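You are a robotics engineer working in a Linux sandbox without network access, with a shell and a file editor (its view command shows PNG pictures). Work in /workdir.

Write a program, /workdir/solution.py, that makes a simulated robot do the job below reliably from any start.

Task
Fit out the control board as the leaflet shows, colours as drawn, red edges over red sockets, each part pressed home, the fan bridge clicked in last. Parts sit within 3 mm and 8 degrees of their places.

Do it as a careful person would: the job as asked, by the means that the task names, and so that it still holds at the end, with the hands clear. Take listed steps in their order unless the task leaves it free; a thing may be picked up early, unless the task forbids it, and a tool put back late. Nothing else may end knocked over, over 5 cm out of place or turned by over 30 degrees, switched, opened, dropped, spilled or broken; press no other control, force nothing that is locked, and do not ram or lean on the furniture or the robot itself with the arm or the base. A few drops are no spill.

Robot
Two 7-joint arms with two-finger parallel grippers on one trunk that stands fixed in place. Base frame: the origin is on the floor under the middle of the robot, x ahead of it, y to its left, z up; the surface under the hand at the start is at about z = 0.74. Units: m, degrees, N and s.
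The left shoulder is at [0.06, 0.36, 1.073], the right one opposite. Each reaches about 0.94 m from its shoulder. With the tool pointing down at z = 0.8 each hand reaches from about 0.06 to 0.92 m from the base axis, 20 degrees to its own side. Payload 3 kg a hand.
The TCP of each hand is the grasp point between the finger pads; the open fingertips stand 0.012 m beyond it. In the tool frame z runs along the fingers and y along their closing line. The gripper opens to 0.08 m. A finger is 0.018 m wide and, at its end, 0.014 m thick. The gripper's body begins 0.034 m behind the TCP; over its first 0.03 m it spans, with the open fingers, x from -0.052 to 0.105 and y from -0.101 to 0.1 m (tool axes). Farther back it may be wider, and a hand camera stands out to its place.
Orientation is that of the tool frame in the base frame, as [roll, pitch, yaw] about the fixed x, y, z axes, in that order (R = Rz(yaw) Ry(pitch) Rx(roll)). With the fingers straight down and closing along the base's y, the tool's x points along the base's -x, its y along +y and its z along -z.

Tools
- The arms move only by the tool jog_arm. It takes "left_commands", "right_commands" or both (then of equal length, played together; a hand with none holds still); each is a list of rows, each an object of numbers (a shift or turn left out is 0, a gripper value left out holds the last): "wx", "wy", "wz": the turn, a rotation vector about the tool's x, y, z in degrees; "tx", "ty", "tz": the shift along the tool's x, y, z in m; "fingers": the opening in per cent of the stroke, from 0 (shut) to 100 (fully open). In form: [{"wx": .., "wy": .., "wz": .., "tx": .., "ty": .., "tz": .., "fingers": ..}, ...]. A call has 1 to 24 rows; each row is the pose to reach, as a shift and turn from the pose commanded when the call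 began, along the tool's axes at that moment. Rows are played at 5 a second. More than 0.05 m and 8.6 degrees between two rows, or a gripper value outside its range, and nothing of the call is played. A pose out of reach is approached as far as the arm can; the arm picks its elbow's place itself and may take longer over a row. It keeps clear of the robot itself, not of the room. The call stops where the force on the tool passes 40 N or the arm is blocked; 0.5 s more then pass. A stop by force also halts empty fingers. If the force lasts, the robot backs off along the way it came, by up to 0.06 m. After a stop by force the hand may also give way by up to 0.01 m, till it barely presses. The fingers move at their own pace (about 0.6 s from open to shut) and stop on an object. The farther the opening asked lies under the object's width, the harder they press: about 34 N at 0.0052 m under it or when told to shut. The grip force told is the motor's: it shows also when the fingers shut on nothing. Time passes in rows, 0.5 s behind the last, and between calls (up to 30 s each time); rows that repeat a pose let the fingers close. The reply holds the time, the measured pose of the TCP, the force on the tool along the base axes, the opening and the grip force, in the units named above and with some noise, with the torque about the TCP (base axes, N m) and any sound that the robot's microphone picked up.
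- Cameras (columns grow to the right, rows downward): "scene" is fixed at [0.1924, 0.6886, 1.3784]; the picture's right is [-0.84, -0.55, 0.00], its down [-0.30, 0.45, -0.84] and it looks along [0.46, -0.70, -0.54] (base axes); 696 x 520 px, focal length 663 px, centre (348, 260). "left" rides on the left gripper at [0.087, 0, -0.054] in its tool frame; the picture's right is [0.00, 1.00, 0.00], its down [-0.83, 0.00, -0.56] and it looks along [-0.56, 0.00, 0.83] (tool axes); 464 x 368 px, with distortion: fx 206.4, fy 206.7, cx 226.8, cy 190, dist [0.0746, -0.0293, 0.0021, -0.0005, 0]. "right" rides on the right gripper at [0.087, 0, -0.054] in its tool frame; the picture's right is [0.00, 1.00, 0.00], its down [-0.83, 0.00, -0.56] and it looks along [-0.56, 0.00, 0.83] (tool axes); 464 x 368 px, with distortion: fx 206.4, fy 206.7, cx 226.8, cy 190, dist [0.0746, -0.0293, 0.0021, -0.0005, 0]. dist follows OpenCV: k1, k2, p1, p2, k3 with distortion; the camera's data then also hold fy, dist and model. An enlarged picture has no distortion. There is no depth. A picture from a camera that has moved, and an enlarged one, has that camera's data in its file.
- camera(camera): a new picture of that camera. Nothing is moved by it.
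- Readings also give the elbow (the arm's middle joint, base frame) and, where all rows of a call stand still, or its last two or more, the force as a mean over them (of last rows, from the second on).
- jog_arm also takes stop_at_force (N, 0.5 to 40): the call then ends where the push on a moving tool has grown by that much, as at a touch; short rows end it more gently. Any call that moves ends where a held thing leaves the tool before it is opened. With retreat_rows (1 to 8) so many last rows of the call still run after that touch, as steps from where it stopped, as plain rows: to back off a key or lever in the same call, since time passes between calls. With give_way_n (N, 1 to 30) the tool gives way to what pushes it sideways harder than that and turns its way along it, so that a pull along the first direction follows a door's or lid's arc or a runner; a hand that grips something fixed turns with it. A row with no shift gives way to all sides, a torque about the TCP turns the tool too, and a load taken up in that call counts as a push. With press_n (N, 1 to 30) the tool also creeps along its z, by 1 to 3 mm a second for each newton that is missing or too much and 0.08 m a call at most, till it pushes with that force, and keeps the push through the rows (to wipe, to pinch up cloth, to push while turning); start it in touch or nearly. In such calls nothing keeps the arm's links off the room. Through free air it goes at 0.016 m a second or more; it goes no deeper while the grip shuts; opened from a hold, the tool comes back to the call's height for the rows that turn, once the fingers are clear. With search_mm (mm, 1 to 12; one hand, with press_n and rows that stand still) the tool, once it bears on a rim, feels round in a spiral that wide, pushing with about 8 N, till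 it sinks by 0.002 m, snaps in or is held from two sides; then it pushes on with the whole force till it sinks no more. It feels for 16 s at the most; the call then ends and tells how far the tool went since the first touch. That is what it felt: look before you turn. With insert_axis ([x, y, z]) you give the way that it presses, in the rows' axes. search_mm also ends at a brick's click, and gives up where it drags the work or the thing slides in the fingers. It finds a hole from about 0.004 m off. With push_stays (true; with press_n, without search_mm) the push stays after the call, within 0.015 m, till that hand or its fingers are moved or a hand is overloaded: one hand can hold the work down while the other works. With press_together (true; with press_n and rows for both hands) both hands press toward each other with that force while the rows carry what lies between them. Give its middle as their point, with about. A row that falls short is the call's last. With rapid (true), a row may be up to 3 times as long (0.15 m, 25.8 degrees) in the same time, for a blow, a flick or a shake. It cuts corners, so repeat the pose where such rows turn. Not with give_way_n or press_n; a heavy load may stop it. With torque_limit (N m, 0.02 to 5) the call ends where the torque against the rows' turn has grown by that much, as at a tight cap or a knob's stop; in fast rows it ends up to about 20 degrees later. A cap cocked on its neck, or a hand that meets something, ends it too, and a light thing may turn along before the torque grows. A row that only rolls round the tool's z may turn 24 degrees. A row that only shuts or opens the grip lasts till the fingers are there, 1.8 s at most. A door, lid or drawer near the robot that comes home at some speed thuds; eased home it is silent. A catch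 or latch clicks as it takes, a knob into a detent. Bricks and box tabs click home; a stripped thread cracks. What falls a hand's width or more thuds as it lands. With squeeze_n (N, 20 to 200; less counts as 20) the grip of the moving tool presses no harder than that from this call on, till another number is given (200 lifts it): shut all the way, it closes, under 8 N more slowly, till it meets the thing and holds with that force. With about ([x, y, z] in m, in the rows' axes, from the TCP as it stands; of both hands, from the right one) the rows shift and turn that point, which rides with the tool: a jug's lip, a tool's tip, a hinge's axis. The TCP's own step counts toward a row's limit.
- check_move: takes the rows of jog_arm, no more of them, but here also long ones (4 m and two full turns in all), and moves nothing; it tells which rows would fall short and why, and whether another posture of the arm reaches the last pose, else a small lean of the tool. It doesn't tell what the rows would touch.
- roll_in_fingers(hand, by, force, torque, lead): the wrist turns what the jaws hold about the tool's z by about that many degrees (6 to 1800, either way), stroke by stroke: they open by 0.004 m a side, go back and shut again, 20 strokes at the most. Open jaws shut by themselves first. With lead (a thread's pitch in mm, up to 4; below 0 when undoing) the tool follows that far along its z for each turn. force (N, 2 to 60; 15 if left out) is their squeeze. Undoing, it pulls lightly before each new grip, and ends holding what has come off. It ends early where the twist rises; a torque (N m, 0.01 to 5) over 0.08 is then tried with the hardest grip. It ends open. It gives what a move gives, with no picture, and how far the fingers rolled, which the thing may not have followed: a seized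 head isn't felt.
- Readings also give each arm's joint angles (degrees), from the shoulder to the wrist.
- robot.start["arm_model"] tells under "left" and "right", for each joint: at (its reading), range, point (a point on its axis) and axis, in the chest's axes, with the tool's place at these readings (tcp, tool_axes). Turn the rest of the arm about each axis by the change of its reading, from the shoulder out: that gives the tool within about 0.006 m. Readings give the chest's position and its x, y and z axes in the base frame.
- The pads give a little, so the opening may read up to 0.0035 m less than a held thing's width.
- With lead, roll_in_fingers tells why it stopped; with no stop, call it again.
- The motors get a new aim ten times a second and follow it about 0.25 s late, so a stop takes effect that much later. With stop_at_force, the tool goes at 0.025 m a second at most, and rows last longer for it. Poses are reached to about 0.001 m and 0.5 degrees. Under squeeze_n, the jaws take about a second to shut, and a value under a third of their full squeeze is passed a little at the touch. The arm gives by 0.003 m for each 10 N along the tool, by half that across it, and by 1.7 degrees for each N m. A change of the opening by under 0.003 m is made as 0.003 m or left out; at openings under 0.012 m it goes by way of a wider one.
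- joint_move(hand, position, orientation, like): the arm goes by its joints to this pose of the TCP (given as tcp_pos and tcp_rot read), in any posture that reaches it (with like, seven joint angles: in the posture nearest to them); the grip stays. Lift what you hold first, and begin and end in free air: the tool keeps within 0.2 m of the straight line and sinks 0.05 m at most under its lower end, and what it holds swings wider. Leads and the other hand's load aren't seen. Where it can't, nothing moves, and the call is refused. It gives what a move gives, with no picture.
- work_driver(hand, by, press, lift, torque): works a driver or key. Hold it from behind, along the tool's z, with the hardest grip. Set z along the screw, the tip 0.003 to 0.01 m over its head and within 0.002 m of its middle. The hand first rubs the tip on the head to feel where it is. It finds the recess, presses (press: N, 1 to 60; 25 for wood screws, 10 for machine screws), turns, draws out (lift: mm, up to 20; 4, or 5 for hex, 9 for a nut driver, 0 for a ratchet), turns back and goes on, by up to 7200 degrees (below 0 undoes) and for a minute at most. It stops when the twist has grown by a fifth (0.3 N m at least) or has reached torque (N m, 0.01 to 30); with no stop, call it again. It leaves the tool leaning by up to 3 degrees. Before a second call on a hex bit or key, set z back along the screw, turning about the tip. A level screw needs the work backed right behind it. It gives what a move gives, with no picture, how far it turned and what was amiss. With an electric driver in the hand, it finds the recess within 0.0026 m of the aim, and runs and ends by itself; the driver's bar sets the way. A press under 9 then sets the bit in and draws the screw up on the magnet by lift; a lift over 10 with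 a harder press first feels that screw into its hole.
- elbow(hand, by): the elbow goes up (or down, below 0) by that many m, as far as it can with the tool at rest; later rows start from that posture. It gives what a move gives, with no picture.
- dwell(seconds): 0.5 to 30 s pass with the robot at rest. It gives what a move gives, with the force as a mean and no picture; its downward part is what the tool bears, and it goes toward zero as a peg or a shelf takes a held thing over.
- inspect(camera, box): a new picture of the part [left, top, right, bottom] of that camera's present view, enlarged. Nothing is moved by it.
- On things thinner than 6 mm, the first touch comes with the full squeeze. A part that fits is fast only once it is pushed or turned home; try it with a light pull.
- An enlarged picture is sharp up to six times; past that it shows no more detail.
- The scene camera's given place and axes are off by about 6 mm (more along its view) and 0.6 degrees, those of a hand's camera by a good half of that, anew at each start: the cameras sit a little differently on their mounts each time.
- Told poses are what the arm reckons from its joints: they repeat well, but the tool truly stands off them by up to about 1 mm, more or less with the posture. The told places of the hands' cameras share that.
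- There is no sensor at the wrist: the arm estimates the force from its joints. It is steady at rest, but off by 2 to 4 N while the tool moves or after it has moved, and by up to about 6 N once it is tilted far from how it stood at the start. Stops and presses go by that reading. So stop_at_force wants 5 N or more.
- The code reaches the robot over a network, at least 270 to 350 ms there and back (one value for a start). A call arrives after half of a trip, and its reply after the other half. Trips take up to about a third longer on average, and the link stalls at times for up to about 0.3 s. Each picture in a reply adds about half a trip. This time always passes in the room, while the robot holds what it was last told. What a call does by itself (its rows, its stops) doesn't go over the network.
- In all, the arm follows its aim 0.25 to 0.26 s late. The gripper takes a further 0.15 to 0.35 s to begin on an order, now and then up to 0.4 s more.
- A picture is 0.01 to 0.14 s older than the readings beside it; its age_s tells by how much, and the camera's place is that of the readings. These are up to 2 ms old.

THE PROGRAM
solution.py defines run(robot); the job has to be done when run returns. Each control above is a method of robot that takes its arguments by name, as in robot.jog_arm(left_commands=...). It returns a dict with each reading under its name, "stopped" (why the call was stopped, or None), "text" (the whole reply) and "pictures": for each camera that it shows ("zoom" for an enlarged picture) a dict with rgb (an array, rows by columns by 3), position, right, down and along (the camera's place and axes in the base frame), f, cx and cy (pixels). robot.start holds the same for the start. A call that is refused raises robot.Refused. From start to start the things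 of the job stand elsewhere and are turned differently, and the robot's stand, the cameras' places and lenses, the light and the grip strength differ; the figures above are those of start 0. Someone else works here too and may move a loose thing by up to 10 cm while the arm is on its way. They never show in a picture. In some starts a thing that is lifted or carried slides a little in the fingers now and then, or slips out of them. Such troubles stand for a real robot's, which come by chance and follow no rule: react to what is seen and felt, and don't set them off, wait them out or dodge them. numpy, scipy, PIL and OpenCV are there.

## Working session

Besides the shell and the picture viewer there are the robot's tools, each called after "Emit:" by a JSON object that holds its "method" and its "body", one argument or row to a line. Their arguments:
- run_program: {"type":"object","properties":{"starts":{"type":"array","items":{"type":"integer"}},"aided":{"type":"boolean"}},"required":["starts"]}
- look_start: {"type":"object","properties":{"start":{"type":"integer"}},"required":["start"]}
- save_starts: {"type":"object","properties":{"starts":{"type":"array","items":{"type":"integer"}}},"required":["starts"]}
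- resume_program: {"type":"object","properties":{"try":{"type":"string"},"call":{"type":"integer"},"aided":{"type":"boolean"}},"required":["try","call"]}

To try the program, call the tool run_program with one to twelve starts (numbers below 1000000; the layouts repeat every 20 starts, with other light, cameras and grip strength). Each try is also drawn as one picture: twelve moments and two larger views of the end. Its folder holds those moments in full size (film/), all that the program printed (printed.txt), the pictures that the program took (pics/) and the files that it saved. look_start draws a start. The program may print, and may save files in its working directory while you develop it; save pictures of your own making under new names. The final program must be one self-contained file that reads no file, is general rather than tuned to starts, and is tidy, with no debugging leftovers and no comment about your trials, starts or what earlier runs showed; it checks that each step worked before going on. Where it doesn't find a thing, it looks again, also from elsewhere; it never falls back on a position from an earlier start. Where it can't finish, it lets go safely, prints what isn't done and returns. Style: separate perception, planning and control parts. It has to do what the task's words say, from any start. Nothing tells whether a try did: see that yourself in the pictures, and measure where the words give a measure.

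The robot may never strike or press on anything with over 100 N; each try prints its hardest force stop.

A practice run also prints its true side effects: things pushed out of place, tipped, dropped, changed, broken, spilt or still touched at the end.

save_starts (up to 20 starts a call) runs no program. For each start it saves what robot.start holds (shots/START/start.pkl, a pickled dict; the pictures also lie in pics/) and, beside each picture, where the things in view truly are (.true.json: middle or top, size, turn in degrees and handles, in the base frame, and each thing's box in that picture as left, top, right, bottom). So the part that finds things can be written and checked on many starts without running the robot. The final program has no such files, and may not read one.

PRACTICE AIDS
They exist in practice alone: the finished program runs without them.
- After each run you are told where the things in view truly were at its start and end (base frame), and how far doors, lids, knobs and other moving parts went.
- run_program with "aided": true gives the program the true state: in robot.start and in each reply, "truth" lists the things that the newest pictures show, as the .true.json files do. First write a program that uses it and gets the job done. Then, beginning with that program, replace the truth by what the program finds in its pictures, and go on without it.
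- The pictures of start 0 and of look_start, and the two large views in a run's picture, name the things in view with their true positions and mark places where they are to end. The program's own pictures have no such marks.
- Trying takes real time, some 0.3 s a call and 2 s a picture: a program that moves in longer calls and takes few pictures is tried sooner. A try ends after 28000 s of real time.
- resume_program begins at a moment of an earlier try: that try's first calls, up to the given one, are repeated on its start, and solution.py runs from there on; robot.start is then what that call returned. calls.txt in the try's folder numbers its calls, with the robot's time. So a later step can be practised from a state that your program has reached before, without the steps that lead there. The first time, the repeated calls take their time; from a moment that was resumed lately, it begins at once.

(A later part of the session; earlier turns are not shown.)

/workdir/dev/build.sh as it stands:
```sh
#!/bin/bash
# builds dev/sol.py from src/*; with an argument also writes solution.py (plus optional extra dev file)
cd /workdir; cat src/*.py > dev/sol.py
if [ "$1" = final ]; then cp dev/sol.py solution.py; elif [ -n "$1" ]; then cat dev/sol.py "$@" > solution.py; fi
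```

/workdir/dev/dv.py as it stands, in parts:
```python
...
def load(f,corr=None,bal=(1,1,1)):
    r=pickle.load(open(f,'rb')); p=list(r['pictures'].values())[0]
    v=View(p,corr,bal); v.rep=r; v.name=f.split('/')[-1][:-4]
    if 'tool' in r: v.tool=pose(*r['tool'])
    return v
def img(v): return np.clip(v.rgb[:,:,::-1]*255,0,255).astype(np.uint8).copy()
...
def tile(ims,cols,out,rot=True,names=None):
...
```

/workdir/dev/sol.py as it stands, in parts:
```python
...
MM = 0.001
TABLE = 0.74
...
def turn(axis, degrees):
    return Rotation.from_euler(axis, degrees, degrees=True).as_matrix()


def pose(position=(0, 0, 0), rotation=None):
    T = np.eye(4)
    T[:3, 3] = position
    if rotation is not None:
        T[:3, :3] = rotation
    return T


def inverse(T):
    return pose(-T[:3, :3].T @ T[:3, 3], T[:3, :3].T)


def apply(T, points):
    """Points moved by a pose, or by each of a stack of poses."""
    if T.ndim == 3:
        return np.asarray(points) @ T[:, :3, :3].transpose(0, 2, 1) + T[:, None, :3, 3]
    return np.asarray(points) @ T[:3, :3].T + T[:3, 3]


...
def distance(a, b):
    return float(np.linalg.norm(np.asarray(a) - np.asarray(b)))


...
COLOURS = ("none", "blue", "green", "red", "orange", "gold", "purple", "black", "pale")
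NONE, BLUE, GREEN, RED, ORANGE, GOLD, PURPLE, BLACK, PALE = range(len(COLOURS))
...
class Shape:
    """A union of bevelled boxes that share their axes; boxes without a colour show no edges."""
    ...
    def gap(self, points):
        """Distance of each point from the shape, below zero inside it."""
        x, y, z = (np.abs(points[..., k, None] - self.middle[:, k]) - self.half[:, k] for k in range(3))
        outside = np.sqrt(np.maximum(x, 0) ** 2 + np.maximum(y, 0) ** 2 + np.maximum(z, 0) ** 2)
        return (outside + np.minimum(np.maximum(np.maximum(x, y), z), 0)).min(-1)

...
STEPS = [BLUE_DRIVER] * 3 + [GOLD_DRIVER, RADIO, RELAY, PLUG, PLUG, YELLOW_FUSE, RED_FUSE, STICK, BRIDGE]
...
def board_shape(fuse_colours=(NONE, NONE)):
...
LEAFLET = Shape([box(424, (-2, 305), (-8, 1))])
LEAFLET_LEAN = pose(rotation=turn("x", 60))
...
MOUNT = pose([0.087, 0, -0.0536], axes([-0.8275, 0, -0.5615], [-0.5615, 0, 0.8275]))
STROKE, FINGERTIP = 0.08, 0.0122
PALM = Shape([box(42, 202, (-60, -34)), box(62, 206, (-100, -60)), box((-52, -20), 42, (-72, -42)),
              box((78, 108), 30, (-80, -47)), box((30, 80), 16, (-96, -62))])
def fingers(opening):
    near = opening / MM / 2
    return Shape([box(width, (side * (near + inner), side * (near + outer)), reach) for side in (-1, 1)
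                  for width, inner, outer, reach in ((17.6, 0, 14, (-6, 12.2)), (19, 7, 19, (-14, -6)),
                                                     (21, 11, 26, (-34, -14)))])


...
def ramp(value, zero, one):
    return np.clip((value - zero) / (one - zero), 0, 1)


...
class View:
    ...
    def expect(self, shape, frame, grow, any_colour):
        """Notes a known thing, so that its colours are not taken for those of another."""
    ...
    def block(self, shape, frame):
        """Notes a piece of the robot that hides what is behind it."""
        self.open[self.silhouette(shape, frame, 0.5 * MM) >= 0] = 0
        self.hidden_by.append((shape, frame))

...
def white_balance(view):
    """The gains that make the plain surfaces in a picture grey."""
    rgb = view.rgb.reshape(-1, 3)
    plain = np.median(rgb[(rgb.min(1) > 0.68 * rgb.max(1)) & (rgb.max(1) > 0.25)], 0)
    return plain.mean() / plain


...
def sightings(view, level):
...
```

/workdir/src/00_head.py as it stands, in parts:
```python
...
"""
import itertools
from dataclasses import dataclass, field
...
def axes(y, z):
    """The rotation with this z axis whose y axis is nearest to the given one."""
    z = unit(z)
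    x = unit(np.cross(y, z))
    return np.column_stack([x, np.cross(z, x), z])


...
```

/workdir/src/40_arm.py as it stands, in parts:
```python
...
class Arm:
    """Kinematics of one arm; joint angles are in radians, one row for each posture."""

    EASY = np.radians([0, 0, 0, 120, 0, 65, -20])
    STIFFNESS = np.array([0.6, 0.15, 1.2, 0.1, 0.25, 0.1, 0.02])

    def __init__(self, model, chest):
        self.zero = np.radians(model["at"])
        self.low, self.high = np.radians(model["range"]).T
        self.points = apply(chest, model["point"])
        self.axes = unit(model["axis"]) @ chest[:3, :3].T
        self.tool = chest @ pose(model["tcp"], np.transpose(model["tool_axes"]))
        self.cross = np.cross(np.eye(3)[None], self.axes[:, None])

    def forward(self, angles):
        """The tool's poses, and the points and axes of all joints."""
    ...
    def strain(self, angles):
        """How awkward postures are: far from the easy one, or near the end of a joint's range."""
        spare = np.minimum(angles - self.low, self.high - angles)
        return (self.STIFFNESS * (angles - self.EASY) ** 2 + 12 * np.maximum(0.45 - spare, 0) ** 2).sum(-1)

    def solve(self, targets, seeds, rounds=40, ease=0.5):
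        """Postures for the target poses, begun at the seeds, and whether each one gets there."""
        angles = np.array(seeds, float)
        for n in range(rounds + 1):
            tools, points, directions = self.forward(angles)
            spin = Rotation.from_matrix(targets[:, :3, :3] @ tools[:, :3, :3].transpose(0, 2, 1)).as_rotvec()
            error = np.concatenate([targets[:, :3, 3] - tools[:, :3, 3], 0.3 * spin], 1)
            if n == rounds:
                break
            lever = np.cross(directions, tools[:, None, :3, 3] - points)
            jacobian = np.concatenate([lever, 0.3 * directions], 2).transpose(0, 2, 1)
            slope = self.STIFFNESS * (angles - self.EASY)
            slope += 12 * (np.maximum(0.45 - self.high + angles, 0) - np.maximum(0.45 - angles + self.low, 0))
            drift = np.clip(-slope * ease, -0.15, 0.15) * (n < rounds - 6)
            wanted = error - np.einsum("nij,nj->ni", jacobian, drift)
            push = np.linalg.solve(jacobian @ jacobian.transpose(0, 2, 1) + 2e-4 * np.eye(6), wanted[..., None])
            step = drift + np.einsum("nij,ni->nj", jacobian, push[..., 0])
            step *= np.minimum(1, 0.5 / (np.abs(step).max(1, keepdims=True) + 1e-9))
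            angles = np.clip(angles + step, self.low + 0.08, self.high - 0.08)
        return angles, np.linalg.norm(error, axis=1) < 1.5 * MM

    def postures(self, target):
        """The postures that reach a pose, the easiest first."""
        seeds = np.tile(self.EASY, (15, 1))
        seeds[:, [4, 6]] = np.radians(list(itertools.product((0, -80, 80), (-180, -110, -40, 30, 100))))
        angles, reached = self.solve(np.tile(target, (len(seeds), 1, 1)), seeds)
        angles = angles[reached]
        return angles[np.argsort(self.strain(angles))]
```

View /workdir/v/a.png

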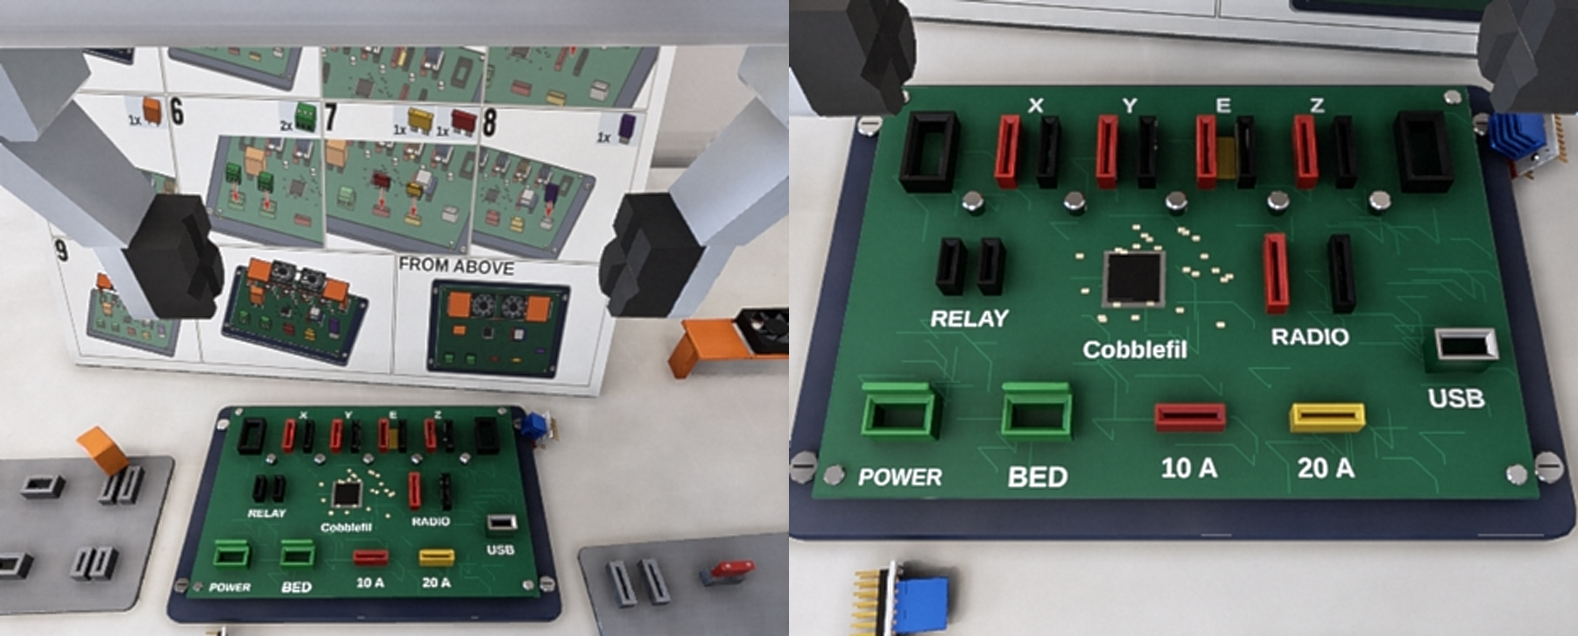

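```bash
cd /workdir/dev; cat > t11.py <<'E'
from dv import *
from multiprocessing import Pool
cal=pickle.load(open('calib1.pkl','rb')); cal0=pickle.load(open('calib0.pkl','rb')); P=pickle.load(open('parts.pkl','rb'))
BS=board_shape((RED,GOLD)); KN={k.name:k for k in STEPS}
def one(s):
    cv2.setNumThreads(1); o=[]
    tr=[t for t in pickle.load(open(f'../data/{s}/truth.pkl','rb')).values() if t['name']=='leaflet'][0]
    F=pose([*tr['centre'][:2],0.74],turn('z',tr['yaw']))@pose([0,-0.0975,0])@LEAFLET_LEAN
    parts=[(r[2],apply(r[8],KN[r[2]].shape.centre)) for r in P if r[0]==s]; hit=[0]*len(parts); extra=[]
    for h,n in [('right','right_mid'),('left','left_side0'),('left','left_side1'),('right','right_side0'),('right','right_side1')]:
        bal=white_balance(load(f'../data/{s}/{h}_side0.pkl'))
        v=load(f'../data/{s}/{n}.pkl',cal[s,h],bal); T=v.told@inverse(MOUNT); v.block(fingers(0.08),T); v.block(Shape(PALM.boxes[:2]),T)
        v.expect(BS,cal0[s,h][1],3*MM,False); v.expect(LEAFLET,F,10*MM,True)
        for g in sightings(v,TABLE+0.012):
            d=[distance(g.point,p[1])-(0.07 if 'bridge' in p[0] else 0) for p in parts]; k=np.argmin(d)
            if d[k]<0.025: hit[k]+=1
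            else: extra.append((n,(apply(inverse(cal0[s,h][1]),g.point)[:2]*1000).round(),COLOURS[g.areas.argmax()],round(g.areas.sum()*1e6)))
    B=cal0[s,'right'][1]
    return s,[(p[0],c) for p,c in zip(parts,hit) if c<1],extra,[apply(inverse(B),p[1]) for p in parts],B[2,3]
if __name__=='__main__':
    R=Pool(2).map(one,range(20))
    for r in R: print(r[0],'%.4f'%r[4],r[1],len(r[2]),[f'{e[0][0]}{e[0][-1]} {e[1]} {e[2]} {e[3]}' for e in r[2][:5]])
    A=np.array([p for r in R for p in r[3]]); print(A.min(0),A.max(0))
E
OMP_NUM_THREADS=1 python t11.py
```

```text
0 0.7387 [] 41 ['rd [  2. -48.] orange 32', 'rd [31.  3.] orange 90', 'rd [42. 47.] orange 65', 'rd [12. 46.] orange 257', 'rd [-24.  46.] orange 87']
1 0.7400 [] 28 ['rd [  4. -46.] orange 44', 'rd [30.  2.] orange 94', 'rd [12. 45.] orange 262', 'rd [-24.  45.] orange 93', 'rd [-57.  44.] orange 80']
2 0.7375 [] 25 ['rd [  9. -42.] orange 20', 'rd [29.  2.] orange 47', 'rd [12. 47.] orange 196', 'rd [-25.  47.] orange 68', 'rd [-59.  39.] orange 31']
3 0.7396 [] 31 ['rd [  3. -45.] orange 61', 'rd [30.  2.] orange 129', 'rd [43. 48.] orange 113', 'rd [11. 46.] orange 326', 'rd [-24.  46.] orange 134']
4 0.7405 [] 34 ['rd [  4. -44.] orange 53', 'rd [31.  3.] orange 87', 'rd [43. 48.] orange 64', 'rd [13. 46.] orange 210', 'rd [-24.  46.] orange 91']
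5 0.7401 [] 39 ['rd [  4. -45.] orange 53', 'rd [31.  2.] orange 96', 'rd [43. 44.] orange 82', 'rd [12. 45.] orange 263', 'rd [-25.  47.] orange 112']
6 0.7395 [] 33 ['rd [  3. -45.] orange 71', 'rd [31.  1.] orange 142', 'rd [43. 46.] orange 110', 'rd [11. 45.] orange 309', 'rd [-24.  44.] orange 123']
7 0.7395 [] 33 ['rd [  2. -47.] orange 46', 'rd [31.  1.] orange 87', 'rd [-25.  46.] orange 90', 'rd [-57.  45.] orange 92', 'rd [12. 46.] orange 226']
8 0.7391 [] 36 ['rd [  3. -44.] orange 65', 'rd [31.  0.] orange 93', 'rd [43. 35.] orange 21', 'rd [13. 46.] orange 271', 'rd [-24.  46.] orange 113']
9 0.7391 [] 29 ['rd [  2. -47.] orange 39', 'rd [31.  3.] orange 91', 'rd [43. 47.] orange 82', 'rd [12. 46.] orange 246', 'rd [-24.  47.] orange 100']
10 0.7400 [] 34 ['rd [  4. -44.] orange 45', 'rd [31.  2.] orange 104', 'rd [42. 49.] orange 56', 'rd [12. 45.] orange 257', 'rd [-24.  46.] orange 99']
11 0.7408 [] 33 ['rd [  5. -49.] orange 28', 'rd [31. -1.] orange 63', 'rd [45. 46.] orange 60', 'rd [13. 45.] orange 256', 'rd [-23.  45.] orange 102']
12 0.7387 [] 31 ['rd [  4. -45.] orange 62', 'rd [34.  0.] orange 69', 'rd [44. 37.] orange 17', 'rd [12. 46.] orange 222', 'rd [-25.  45.] orange 75']
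13 0.7395 [] 36 ['rd [  4. -46.] orange 54', 'rd [31.  2.] orange 105', 'rd [43. 45.] orange 88', 'rd [13. 44.] orange 248', 'rd [-23.  45.] orange 108']
14 0.7377 [] 34 ['rd [  1. -48.] orange 35', 'rd [31.  2.] orange 92', 'rd [-56.  45.] orange 96', 'rd [42. 47.] orange 94', 'rd [12. 45.] orange 258']
15 0.7395 [] 31 ['rd [  4. -47.] orange 39', 'rd [31.  2.] orange 71', 'rd [42. 46.] orange 87', 'rd [11. 45.] orange 226', 'rd [-25.  45.] orange 82']
16 0.7411 [('radio module', 0)] 36 ['rd [  4. -45.] orange 75', 'rd [31.  3.] orange 113', 'rd [42. 48.] orange 82', 'rd [12. 46.] orange 248', 'rd [-25.  46.] orange 111']
17 0.7406 [] 43 ['rd [  5. -44.] orange 108', 'rd [31.  3.] orange 127', 'rd [42. 51.] orange 92', 'rd [12. 47.] orange 323', 'rd [-24.  48.] orange 138']
18 0.7411 [] 42 ['rd [  6. -45.] orange 86', 'rd [32.  3.] orange 143', 'rd [44. 46.] orange 98', 'rd [12. 46.] orange 316', 'rd [-23.  45.] orange 104']
19 0.7408 [] 31 ['rd [  4. -45.] orange 67', 'rd [31.  3.] orange 97', 'rd [42. 45.] orange 85', 'rd [11. 45.] orange 236', 'rd [-24.  46.] orange 126']
[-0.39 -0.21  0.  ] [0.43 0.25 0.03]
```

```bash
cd /workdir/dev; sed -i 's/else: extra.append/elif np.abs(apply(inverse(cal0[s,h][1]),g.point)[:2]\/[0.115,0.08]).max()>1: extra.append/' t11.py; sed -i 's/print(A.min(0),A.max(0))/print(A.min(0).round(3).tolist(),A.max(0).round(3).tolist())/' t11.py; OMP_NUM_THREADS=1 python t11.py; python -c "
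from dv import *
P=pickle.load(open('parts.pkl','rb'));cal0=pickle.load(open('calib0.pkl','rb'))
im=np.full((650,1100,3),255,np.uint8)
KN={k.name:k for k in STEPS}
def px(p): return (int(550+p[0]*1000),int(350-p[1]*1000))
cv2.rectangle(im,px((-.115,-.08)),px((.115,.08)),(0,128,0))
for r in P:
    p=apply(inverse(cal0[r[0],'right'][1]),r[8][:3,3]); cv2.putText(im,{'blue stepper driver':'d','gold stepper driver':'d','radio module':'R','relay':'y','terminal plug':'p','fan bridge':'B','firmware stick':'s'}.get(r[2],'f'),px(p),0,0.45,(0,0,0))
    if r[0]==16 and 'radio' in r[2]: print(p,r[3],r[8][:3,3])
for x in np.arange(-.5,.51,.1): cv2.putText(im,'%.1f'%x,px((x,-.28)),0,0.4,(255,0,0))
for y in np.arange(-.2,.31,.1): cv2.putText(im,'%.1f'%y,px((-.54,y)),0,0.4,(255,0,0))
a=img(load('../data/16/right_side0.pkl'))[::-1,::-1];b=img(load('../data/16/right_side1.pkl'))[::-1,::-1]
o=np.zeros((736,1564,3),np.uint8); o[:650,:1100]=im; o[:368,1100:]=a; o[368:,1100:]=b
cv2.imwrite('../v/a.png',o)
"
```

```text
0 0.7387 [] 14 ['l0 [-572.   30.] green 15', 'l0 [-559.   92.] green 24', 'l0 [-569.  102.] green 44', 'l0 [-569.  127.] green 21', 'l0 [-566.  140.] green 59']
1 0.7400 [] 3 ['rd [215. 323.] orange 45', 'l1 [-157. -256.] orange 153', 'r1 [ 221. -256.] orange 329']
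2 0.7375 [] 2 ['l1 [-173. -285.] orange 255', 'r1 [ 205. -287.] orange 205']
3 0.7396 [] 2 ['l1 [-153. -289.] orange 285', 'r1 [ 228. -288.] orange 144']
4 0.7405 [] 7 ['l1 [ -89. -292.] orange 530', 'l1 [ -27. -275.] orange 539', 'l1 [-110. -273.] orange 85', 'l1 [-145. -252.] orange 302', 'r1 [ 241. -288.] orange 54']
5 0.7401 [] 8 ['rd [373. 178.] orange 814', 'l0 [-570.  -13.] green 15', 'l0 [-562.  121.] green 223', 'l1 [-157. -269.] orange 40', 'l1 [-567. -159.] green 48']
6 0.7395 [] 6 ['l0 [-565.   -5.] green 151', 'l0 [-566.   82.] green 1127', 'l1 [-156. -303.] orange 32', 'l1 [-177. -272.] orange 530', 'l1 [-564. -157.] green 135']
7 0.7395 [] 7 ['l0 [-564.  112.] green 74', 'l0 [-571.  135.] green 19', 'l1 [-171. -251.] orange 94', 'l1 [-569.  -13.] green 16', 'l1 [-563.   86.] green 79']
8 0.7391 [] 6 ['l0 [-561.  131.] green 13', 'l1 [-235. -302.] blue 20', 'l1 [-154. -271.] orange 281', 'l1 [-566.  -10.] green 32', 'r1 [ 222. -278.] orange 710']
9 0.7391 [] 2 ['l1 [-151. -302.] orange 91', 'r1 [219. 262.] orange 615']
10 0.7400 [] 4 ['l1 [-244. -300.] blue 56', 'l1 [-160. -274.] orange 271', 'l1 [-559.   92.] green 21', 'r1 [ 213. -270.] orange 275']
11 0.7408 [] 4 ['l1 [-153. -294.] orange 138', 'l1 [131.  28.] orange 39', 'l1 [-567.   84.] green 25', 'r1 [ 226. -289.] orange 336']
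12 0.7387 [] 2 ['l1 [-155. -285.] orange 180', 'r1 [ 225. -286.] orange 362']
13 0.7395 [] 6 ['l0 [-560.   88.] green 16', 'l1 [-164. -289.] orange 222', 'l1 [-559.   24.] green 29', 'r1 [ 212. -289.] orange 188', 'r1 [ 196. -275.] orange 27']
14 0.7377 [] 9 ['l0 [-569.   62.] green 56', 'l0 [-562.  120.] green 208', 'l1 [-151. -311.] orange 108', 'l1 [-567.  -69.] green 84', 'l1 [-565.  -38.] green 20']
15 0.7395 [] 3 ['l1 [-143. -296.] orange 239', 'r0 [310. 346.] orange 936', 'r1 [ 227. -298.] orange 307']
16 0.7411 [('radio module', 0)] 4 ['l1 [-160. -294.] orange 95', 'r0 [360. 290.] orange 1032', 'r1 [ 218. -296.] orange 185', 'r1 [361. 305.] orange 725']
17 0.7406 [] 12 ['l0 [-568.  104.] green 74', 'l0 [-557.  141.] green 30', 'l1 [-151. -291.] orange 140', 'l1 [-574. -102.] green 19', 'l1 [-573.  -85.] green 36']
18 0.7411 [] 11 ['l0 [-571.   47.] green 19', 'l0 [-571.  122.] green 23', 'l0 [-559.  122.] green 14', 'l1 [-149. -305.] orange 134', 'l1 [-161. -294.] orange 31']
19 0.7408 [] 4 ['l1 [-166. -302.] orange 252', 'l1 [-562.  -46.] green 14', 'l1 [-561.   95.] green 21', 'r1 [ 205. -305.] orange 277']
[-0.391, -0.21, 0.005] [0.429, 0.251, 0.029]
[ 0.18 -0.21  0.01] 0 [ 0.48 -0.23  0.75]
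```

View /workdir/v/a.png

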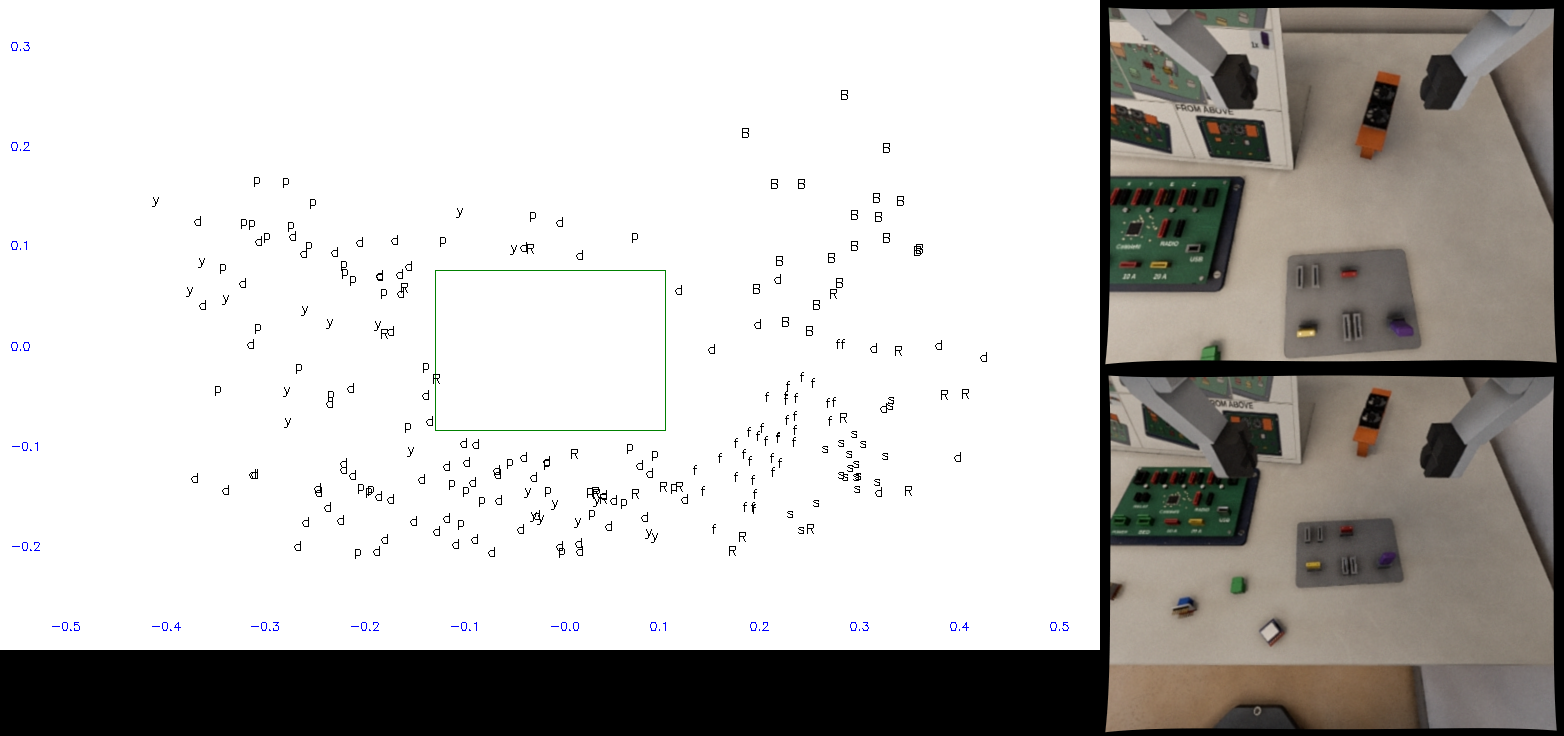

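```bash
cd /workdir; python - <<'E'
import re
p='src/40_arm.py'; s=open(p).read()
i=s.index('    def postures(self, target):')
s=s[:i]+'''    def postures(self, targets):
        """Several postures for each target pose, and their strains (endless where they fall short)."""
        seeds = np.tile(self.EASY, (6, 1))
        seeds[:, [4, 6]] = np.radians(list(itertools.product((-45, 45), (-150, -45, 60))))
        angles, reached = self.solve(np.repeat(targets, len(seeds), 0), np.tile(seeds, (len(targets), 1)))
        strains = np.where(reached, self.strain(angles), np.inf)
        return angles.reshape(len(targets), -1, 7), strains.reshape(len(targets), -1)

    def follow(self, posture, target):
        """The posture for a pose near to that of a known posture, or None."""
        angles, reached = self.solve(target[None], posture[None], 14, 0.1)
        return angles[0] if reached[0] else None

    def spheres(self, angles):
        """The middles of the spheres that hold the links, for each posture; RADII gives their sizes."""
        _, points, directions = self.forward(angles)
        shoulder, upper, elbow, wrist, flange = (points[:, j] for j in (1, 2, 3, 5, 6))
        middles = [shoulder + (upper - shoulder) * share for share in (0.3, 0.65, 1)]
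        for sign in (-1, 1):
            middles += [elbow + (wrist - elbow) * share + sign * 0.05 * directions[:, 3 if share < 0.3 else 5]
                        for share in (0, 0.25, 0.5, 0.75, 1)]
        middles += [flange + directions[:, 6] * along for along in (0.0, 0.06, 0.12)]
        return np.stack(middles, 1)
'''
s=s.replace('''    STIFFNESS = np.array([0.6, 0.15, 1.2, 0.1, 0.25, 0.1, 0.02])
''','''    STIFFNESS = np.array([0.6, 0.15, 1.2, 0.1, 0.25, 0.1, 0.02])
    RADII = np.array([0.075] * 3 + [0.07, 0.06, 0.06, 0.06, 0.065] * 2 + [0.05, 0.055, 0.055])
''').replace('rounds=40','rounds=30')
open(p,'w').write(s)
E
python - <<'E'
import pickle,numpy as np,sys
sys.path.insert(0,'/workdir/dev')
s=pickle.load(open('/workdir/shots/0/start.pkl','rb'))
for h in ('left','right'):
    m=s['arm_model'][h]; print(np.array(m['point'][6])-m['tcp'], m['axis'][6], np.array(m['point'][5])-m['tcp'])
E
sed -n 1,200p runs/009_start0/printed.txt | head -40
```

```text
[0.  0.  0.1] [0.0008, -0.0001, 1.0] [-0.0822  0.031   0.2071]
[0.  0.  0.1] [0.0002, 0.0, -1.0] [-0.0863 -0.0173  0.207 ]
jm left want [  1. -35.   1. 158.   0.  57.   1.] got [  1. -35.   0. 159.   0.  57.   1.] err [-0.8  0.4  0.1] dt 2.3 None
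jm right want [  1. -35.   1. 158.   0.  57.   1.] got [  1. -35.   1. 159.   0.  56.   1.] err [-0.4 -0.2 -0.1] dt 2.0 None
--- 150 1 1
jm left want [  12.    7.    7.  146.  100.   67. -152.] got [  13.    7.    7.  146.  100.   67. -152.] err [-0.2   -0.056 -0.229] dt 4.8 None
jm right want [  7.   2.   4. 149.  92.  72. -60.] got [  8.   2.   3. 149.  92.  72. -60.] err [-0.1    0.579  0.459] dt 3.2 None
every row is in reach
[  17.   12.   10.  141.  107.   63. -154.] [ 15.  11.  10. 142. 105.  64. -64.] [2.6, 1.3, 0.8] [-0.1, -0.7, -3.5]
--- 126 1 1
jm left want [  16.    1.    8.  145.   94.   54. -142.] got [  15.    1.    9.  145.   94.   54. -142.] err [ 0.2    0.14  -0.139] dt 1.4 None
jm right want [ 12.  -6.   5. 149.  86.  59. -48.] got [ 10.  -6.   6. 149.  86.  59. -48.] err [ 0.     0.239 -0.271] dt 1.4 None
every row is in reach
[  19.    9.   13.  140.  101.   49. -145.] [ 17.   6.  13. 142.  99.  51. -54.] [1.9, 1.4, 0.2] [0.9, -2.1, -1.2]
--- 126 -1 1
jm left want [  16.    1.    8.  145.   94.   54. -142.] got [  15.    1.   10.  145.   94.   54. -141.] err [ 0.7   -0.06  -0.039] dt 1.2 None
jm right want [ 102.  -59.  -88.  157.   12.   13. -183.] got [ 40. -26. -27. 152.  57.  44. -99.] err [ 10.3   -68.061  84.329] dt 3.3 stopped (right hand): the arm was blocked (forearm on something outside); the commanded pose is now the measured one
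every row is in reach
  ! right 107.0 mm None 
[  19.    9.   13.  140.  101.   49. -145.] [  50.  -11.  -25.  147.   79.   38. -112.] [2.8, 1.3, 1.1] [0.8, -2.7, -1.2]
  ! right 110.5 mm None 
--- 106 1 1
jm left want [  20.   -2.   10.  144.   86.   45. -131.] got [  16.   -2.   13.  144.   85.   45. -130.] err [0.1   0.282 0.091] dt 1.4 None
jm right want [ 16. -10.   7. 148.  77.  50. -36.] got [ 16. -10.   6. 148.  77.  50. -36.] err [ 0.1    0.439 -0.314] dt 2.6 None
every row is in reach
[  20.    7.   16.  139.   93.   39. -136.] [ 22.   4.  12. 141.  91.  41. -44.] [2.3, 1.5, 1.1] [-0.4, -0.3, -1.5]
--- 140 1 -1
jm left want [ 14.   4.   7. 146.  98.  62.  32.] got [ 12.   4.   9. 146.  98.  62.  32.] err [ 0.5   -0.482  0.079] dt 5.6 None
jm right want [  9.  -1.   4. 149.  90.  66. -56.] got [ 13.  -1.   0. 149.  90.  66. -56.] err [0.6   0.284 0.242] dt 1.5 None
every row is in reach
[ 16.  11.  13. 141. 105.  57.  29.] [ 20.   8.   7. 142. 103.  59. -60.] [3.0, 2.0, 0.0] [0.7, -0.5, -3.7]
time: 76.2
left_tcp_pos: [0.4496, 0.1124, 0.9712]
left_tcp_rot: [-179.5, -70.1, -90.4]
left_contact_force: [2.9, 1.1, -0.2]
left_ft_torque: [-0.15, 0.25, -0.52]
left_width: 0.0235
left_grip_force: 0.1
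left_joint angles: [7.6, -1.5, 5.3, 149.4, 89.9, 66.5, 34.3]
left_elbow: [0.1321, 0.3431, 1.391]
right_tcp_pos: [0.4497, -0.1295, 0.9769]
right_tcp_rot: [110.2, 0.1, 179.9]
```

```bash
cd /workdir; python - <<'E'
p='src/40_arm.py'; s=open(p).read()
s=s.replace("        _, points, directions = self.forward(angles)\n        shoulder","        tools, points, directions = self.forward(angles)\n        shoulder")
s=s.replace("middles += [flange + directions[:, 6] * along for along in (0.0, 0.06, 0.12)]","middles += [flange - tools[:, :3, 2] * back for back in (0.02, 0.07, 0.12)]")
open(p,'w').write(s)
E
cat > src/42_room.py <<'E'


# ======================================================================================
# Planning: room to move
# ======================================================================================

@dataclass(eq=False)
class Thing:
    shape: Shape
    frame: np.ndarray
    kind: Kind = None

    @property
    def middle(self):
        return apply(self.frame, self.shape.centre)


def part_at(kind, frame):
    return Thing(kind.shape, frame, kind)


def gripper_at(tool, opening):
    return [Thing(fingers(opening), tool), Thing(PALM, tool)]


def clearance(things, points, radii=0.0, enough=0.03):
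    """For each row of spheres, the least distance to any of the things, up to enough."""
    radii = np.broadcast_to(radii, points.shape[1])
    least = np.full(len(points), enough)
    low, high = points.min(0) - radii[:, None] - enough, points.max(0) + radii[:, None] + enough
    for thing in things:
        corners = apply(thing.frame, thing.shape.corners)
        some = np.flatnonzero(((high > corners.min(0)) & (low < corners.max(0))).all(1))
        if len(some):
            local = apply(inverse(thing.frame), points[:, some])
            outside = np.maximum(np.abs(local - thing.shape.centre) - (thing.shape.high - thing.shape.centre), 0)
            rows, columns = np.nonzero(np.linalg.norm(outside, axis=2) - radii[some] < least[:, None])
            np.minimum.at(least, rows, thing.shape.gap(local[rows, columns]) - radii[some][columns])
    return least


PALM_SKIN = PALM.skin(13 * MM)


def gripper_clearance(things, tools, opening, enough=6 * MM):
    """For each pose of a gripper, its distance from the things; the palm is kept farther off than the fingers."""
    tips = fingers(opening).skin(4.5 * MM)
    radii = np.r_[np.zeros(len(tips)), np.full(len(PALM_SKIN), 3 * MM)]
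    return clearance(things, apply(tools, np.concatenate([tips, PALM_SKIN])), radii, enough)


def comfort(gap):
    """The worth of a gap: nothing is lost where it is wide, and all where it is too tight."""
    return np.where(gap < 1.2 * MM, -np.inf, -0.8 * ramp(gap, 4.5 * MM, 1.2 * MM) ** 2)


# ======================================================================================
# Planning: grips
# ======================================================================================

@dataclass(eq=False)
class Grip:
    """The tool's pose in the frame of a part, the width between the pads there, and how good the hold is."""
    tool: np.ndarray
    width: float
    merit: float = 0.0

    @property
    def opening(self):
        return max(self.width + 7 * MM, 14 * MM)


def grips_across(kind, hold, axis):
    """All ways to close the fingers along one axis of one box of a part: tool poses and merits."""
    middle, half = hold[:3], hold[3:6]
    ticks = [[0] if k == axis else np.arange(-h + 0.4 * MM, h, 0.8 * MM) for k, h in enumerate(half)]
    face = np.stack(np.meshgrid(*ticks), -1).reshape(-1, 3)
    skin = kind.shape.skin(1.5 * MM) - middle
    wider = skin[np.abs(skin[:, axis]) > half[axis] + 0.7 * MM]
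    places = np.stack(np.meshgrid(np.arange(-12, 13, 2), [0], np.arange(-26, 11, 1.5)), -1).reshape(-1, 3) * MM
    closing, tools, merits = np.eye(3)[axis], [], []
    for degrees in range(0, 360, 15):
        rotation = axes(closing, np.roll(closing, 1)) @ turn("y", degrees)
        x, z = ((face @ rotation)[:, k] - places[:, k, None] for k in (0, 2))
        area = 0.64 * ((np.abs(x) < 7.6 * MM) & (z > -4 * MM) & (z < 11 * MM)).sum(1)
        x, z = ((wider @ rotation)[:, k] - places[:, k, None] for k in (0, 2))
        in_the_way = ((np.abs(x) < 10.8 * MM) & (z < FINGERTIP + 2 * MM)).any(1)
        deep = (skin @ rotation)[:, 2].min() - places[:, 2] < -28 * MM
        for n in np.flatnonzero((area > 8) & ~in_the_way & ~deep):
            tools.append(pose(middle + rotation @ places[n], rotation))
            off_centre = np.linalg.norm((middle + rotation @ places[n] - kind.shape.centre) @ rotation[:, 0])
            merits.append(np.sqrt(min(area[n], 120) / 120) - 12 * off_centre)
    tools = np.reshape(tools, (-1, 4, 4))
    return np.concatenate([tools, tools @ pose(rotation=turn("z", 180))]), np.tile(merits, 2)


@functools.cache
def grip_families(kind):
    """Tool poses, merits and width for each box of a part and each axis that fits between the fingers."""
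    return [(*grips_across(kind, hold, axis), 2 * hold[3 + axis])
            for hold in kind.holds for axis in range(3) if 2 * hold[3 + axis] < STROKE - 12 * MM]


def best_of_each_turn(tools, scores, count):
    """The numbers of the best poses, at most count for each orientation."""
    taken, chosen = collections.Counter(), []
    for n in np.argsort(-scores):
        key = np.rint(tools[n, :3, :3] * 20).astype(int).tobytes()
        taken[key] += 1
        if np.isfinite(scores[n]) and taken[key] <= count:
            chosen.append(n)
    return chosen
E
sed -i 's/^import itertools/import collections\nimport functools\nimport itertools/' src/00_head.py
cd dev; ./build.sh; OMP_NUM_THREADS=1 python -c "
from dv import *
for k in set(STEPS):
    t=time.time(); F=grip_families(k); print(k.name,[(len(f[0]),round(f[2]*1000,1)) for f in F],'%.1f'%(time.time()-t))
"
```

```text
blue stepper driver [(1526, np.float64(12.8)), (1654, np.float64(12.8)), (0, np.float64(13.5)), (6840, np.float64(18.8)), (5512, np.float64(23.0)), (0, np.float64(1.6))] 0.2
red fuse [(5748, np.float64(19.2)), (10044, np.float64(5.2)), (0, np.float64(8.7)), (5284, np.float64(17.9)), (10116, np.float64(4.0)), (0, np.float64(10.0))] 0.2
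relay [(12484, np.float64(22.0)), (13480, np.float64(16.0)), (20, np.float64(24.0))] 0.2
yellow fuse [(5748, np.float64(19.2)), (10044, np.float64(5.2)), (0, np.float64(8.7)), (5284, np.float64(17.9)), (10116, np.float64(4.0)), (0, np.float64(10.0))] 0.2
radio module [(816, np.float64(16.1)), (764, np.float64(18.1)), (0, np.float64(9.4)), (6840, np.float64(26.0)), (7096, np.float64(23.0)), (0, np.float64(1.6))] 0.3
fan bridge [(1944, np.float64(41.9)), (2132, np.float64(14.1)), (0, np.float64(26.0)), (3032, np.float64(41.9)), (1076, np.float64(3.6)), (0, np.float64(26.0)), (3034, np.float64(41.9)), (1076, np.float64(3.6))] 1.3
gold stepper driver [(1526, np.float64(12.8)), (1654, np.float64(12.8)), (0, np.float64(13.5)), (6840, np.float64(18.8)), (5512, np.float64(23.0)), (0, np.float64(1.6))] 0.2
terminal plug [(10808, np.float64(15.6)), (10920, np.float64(14.3)), (170, np.float64(14.0)), (138, np.float64(14.0)), (282, np.float64(6.6)), (0, np.float64(7.7))] 0.2
firmware stick [(10332, np.float64(17.1)), (12672, np.float64(8.0)), (0, np.float64(30.4))] 0.1
```

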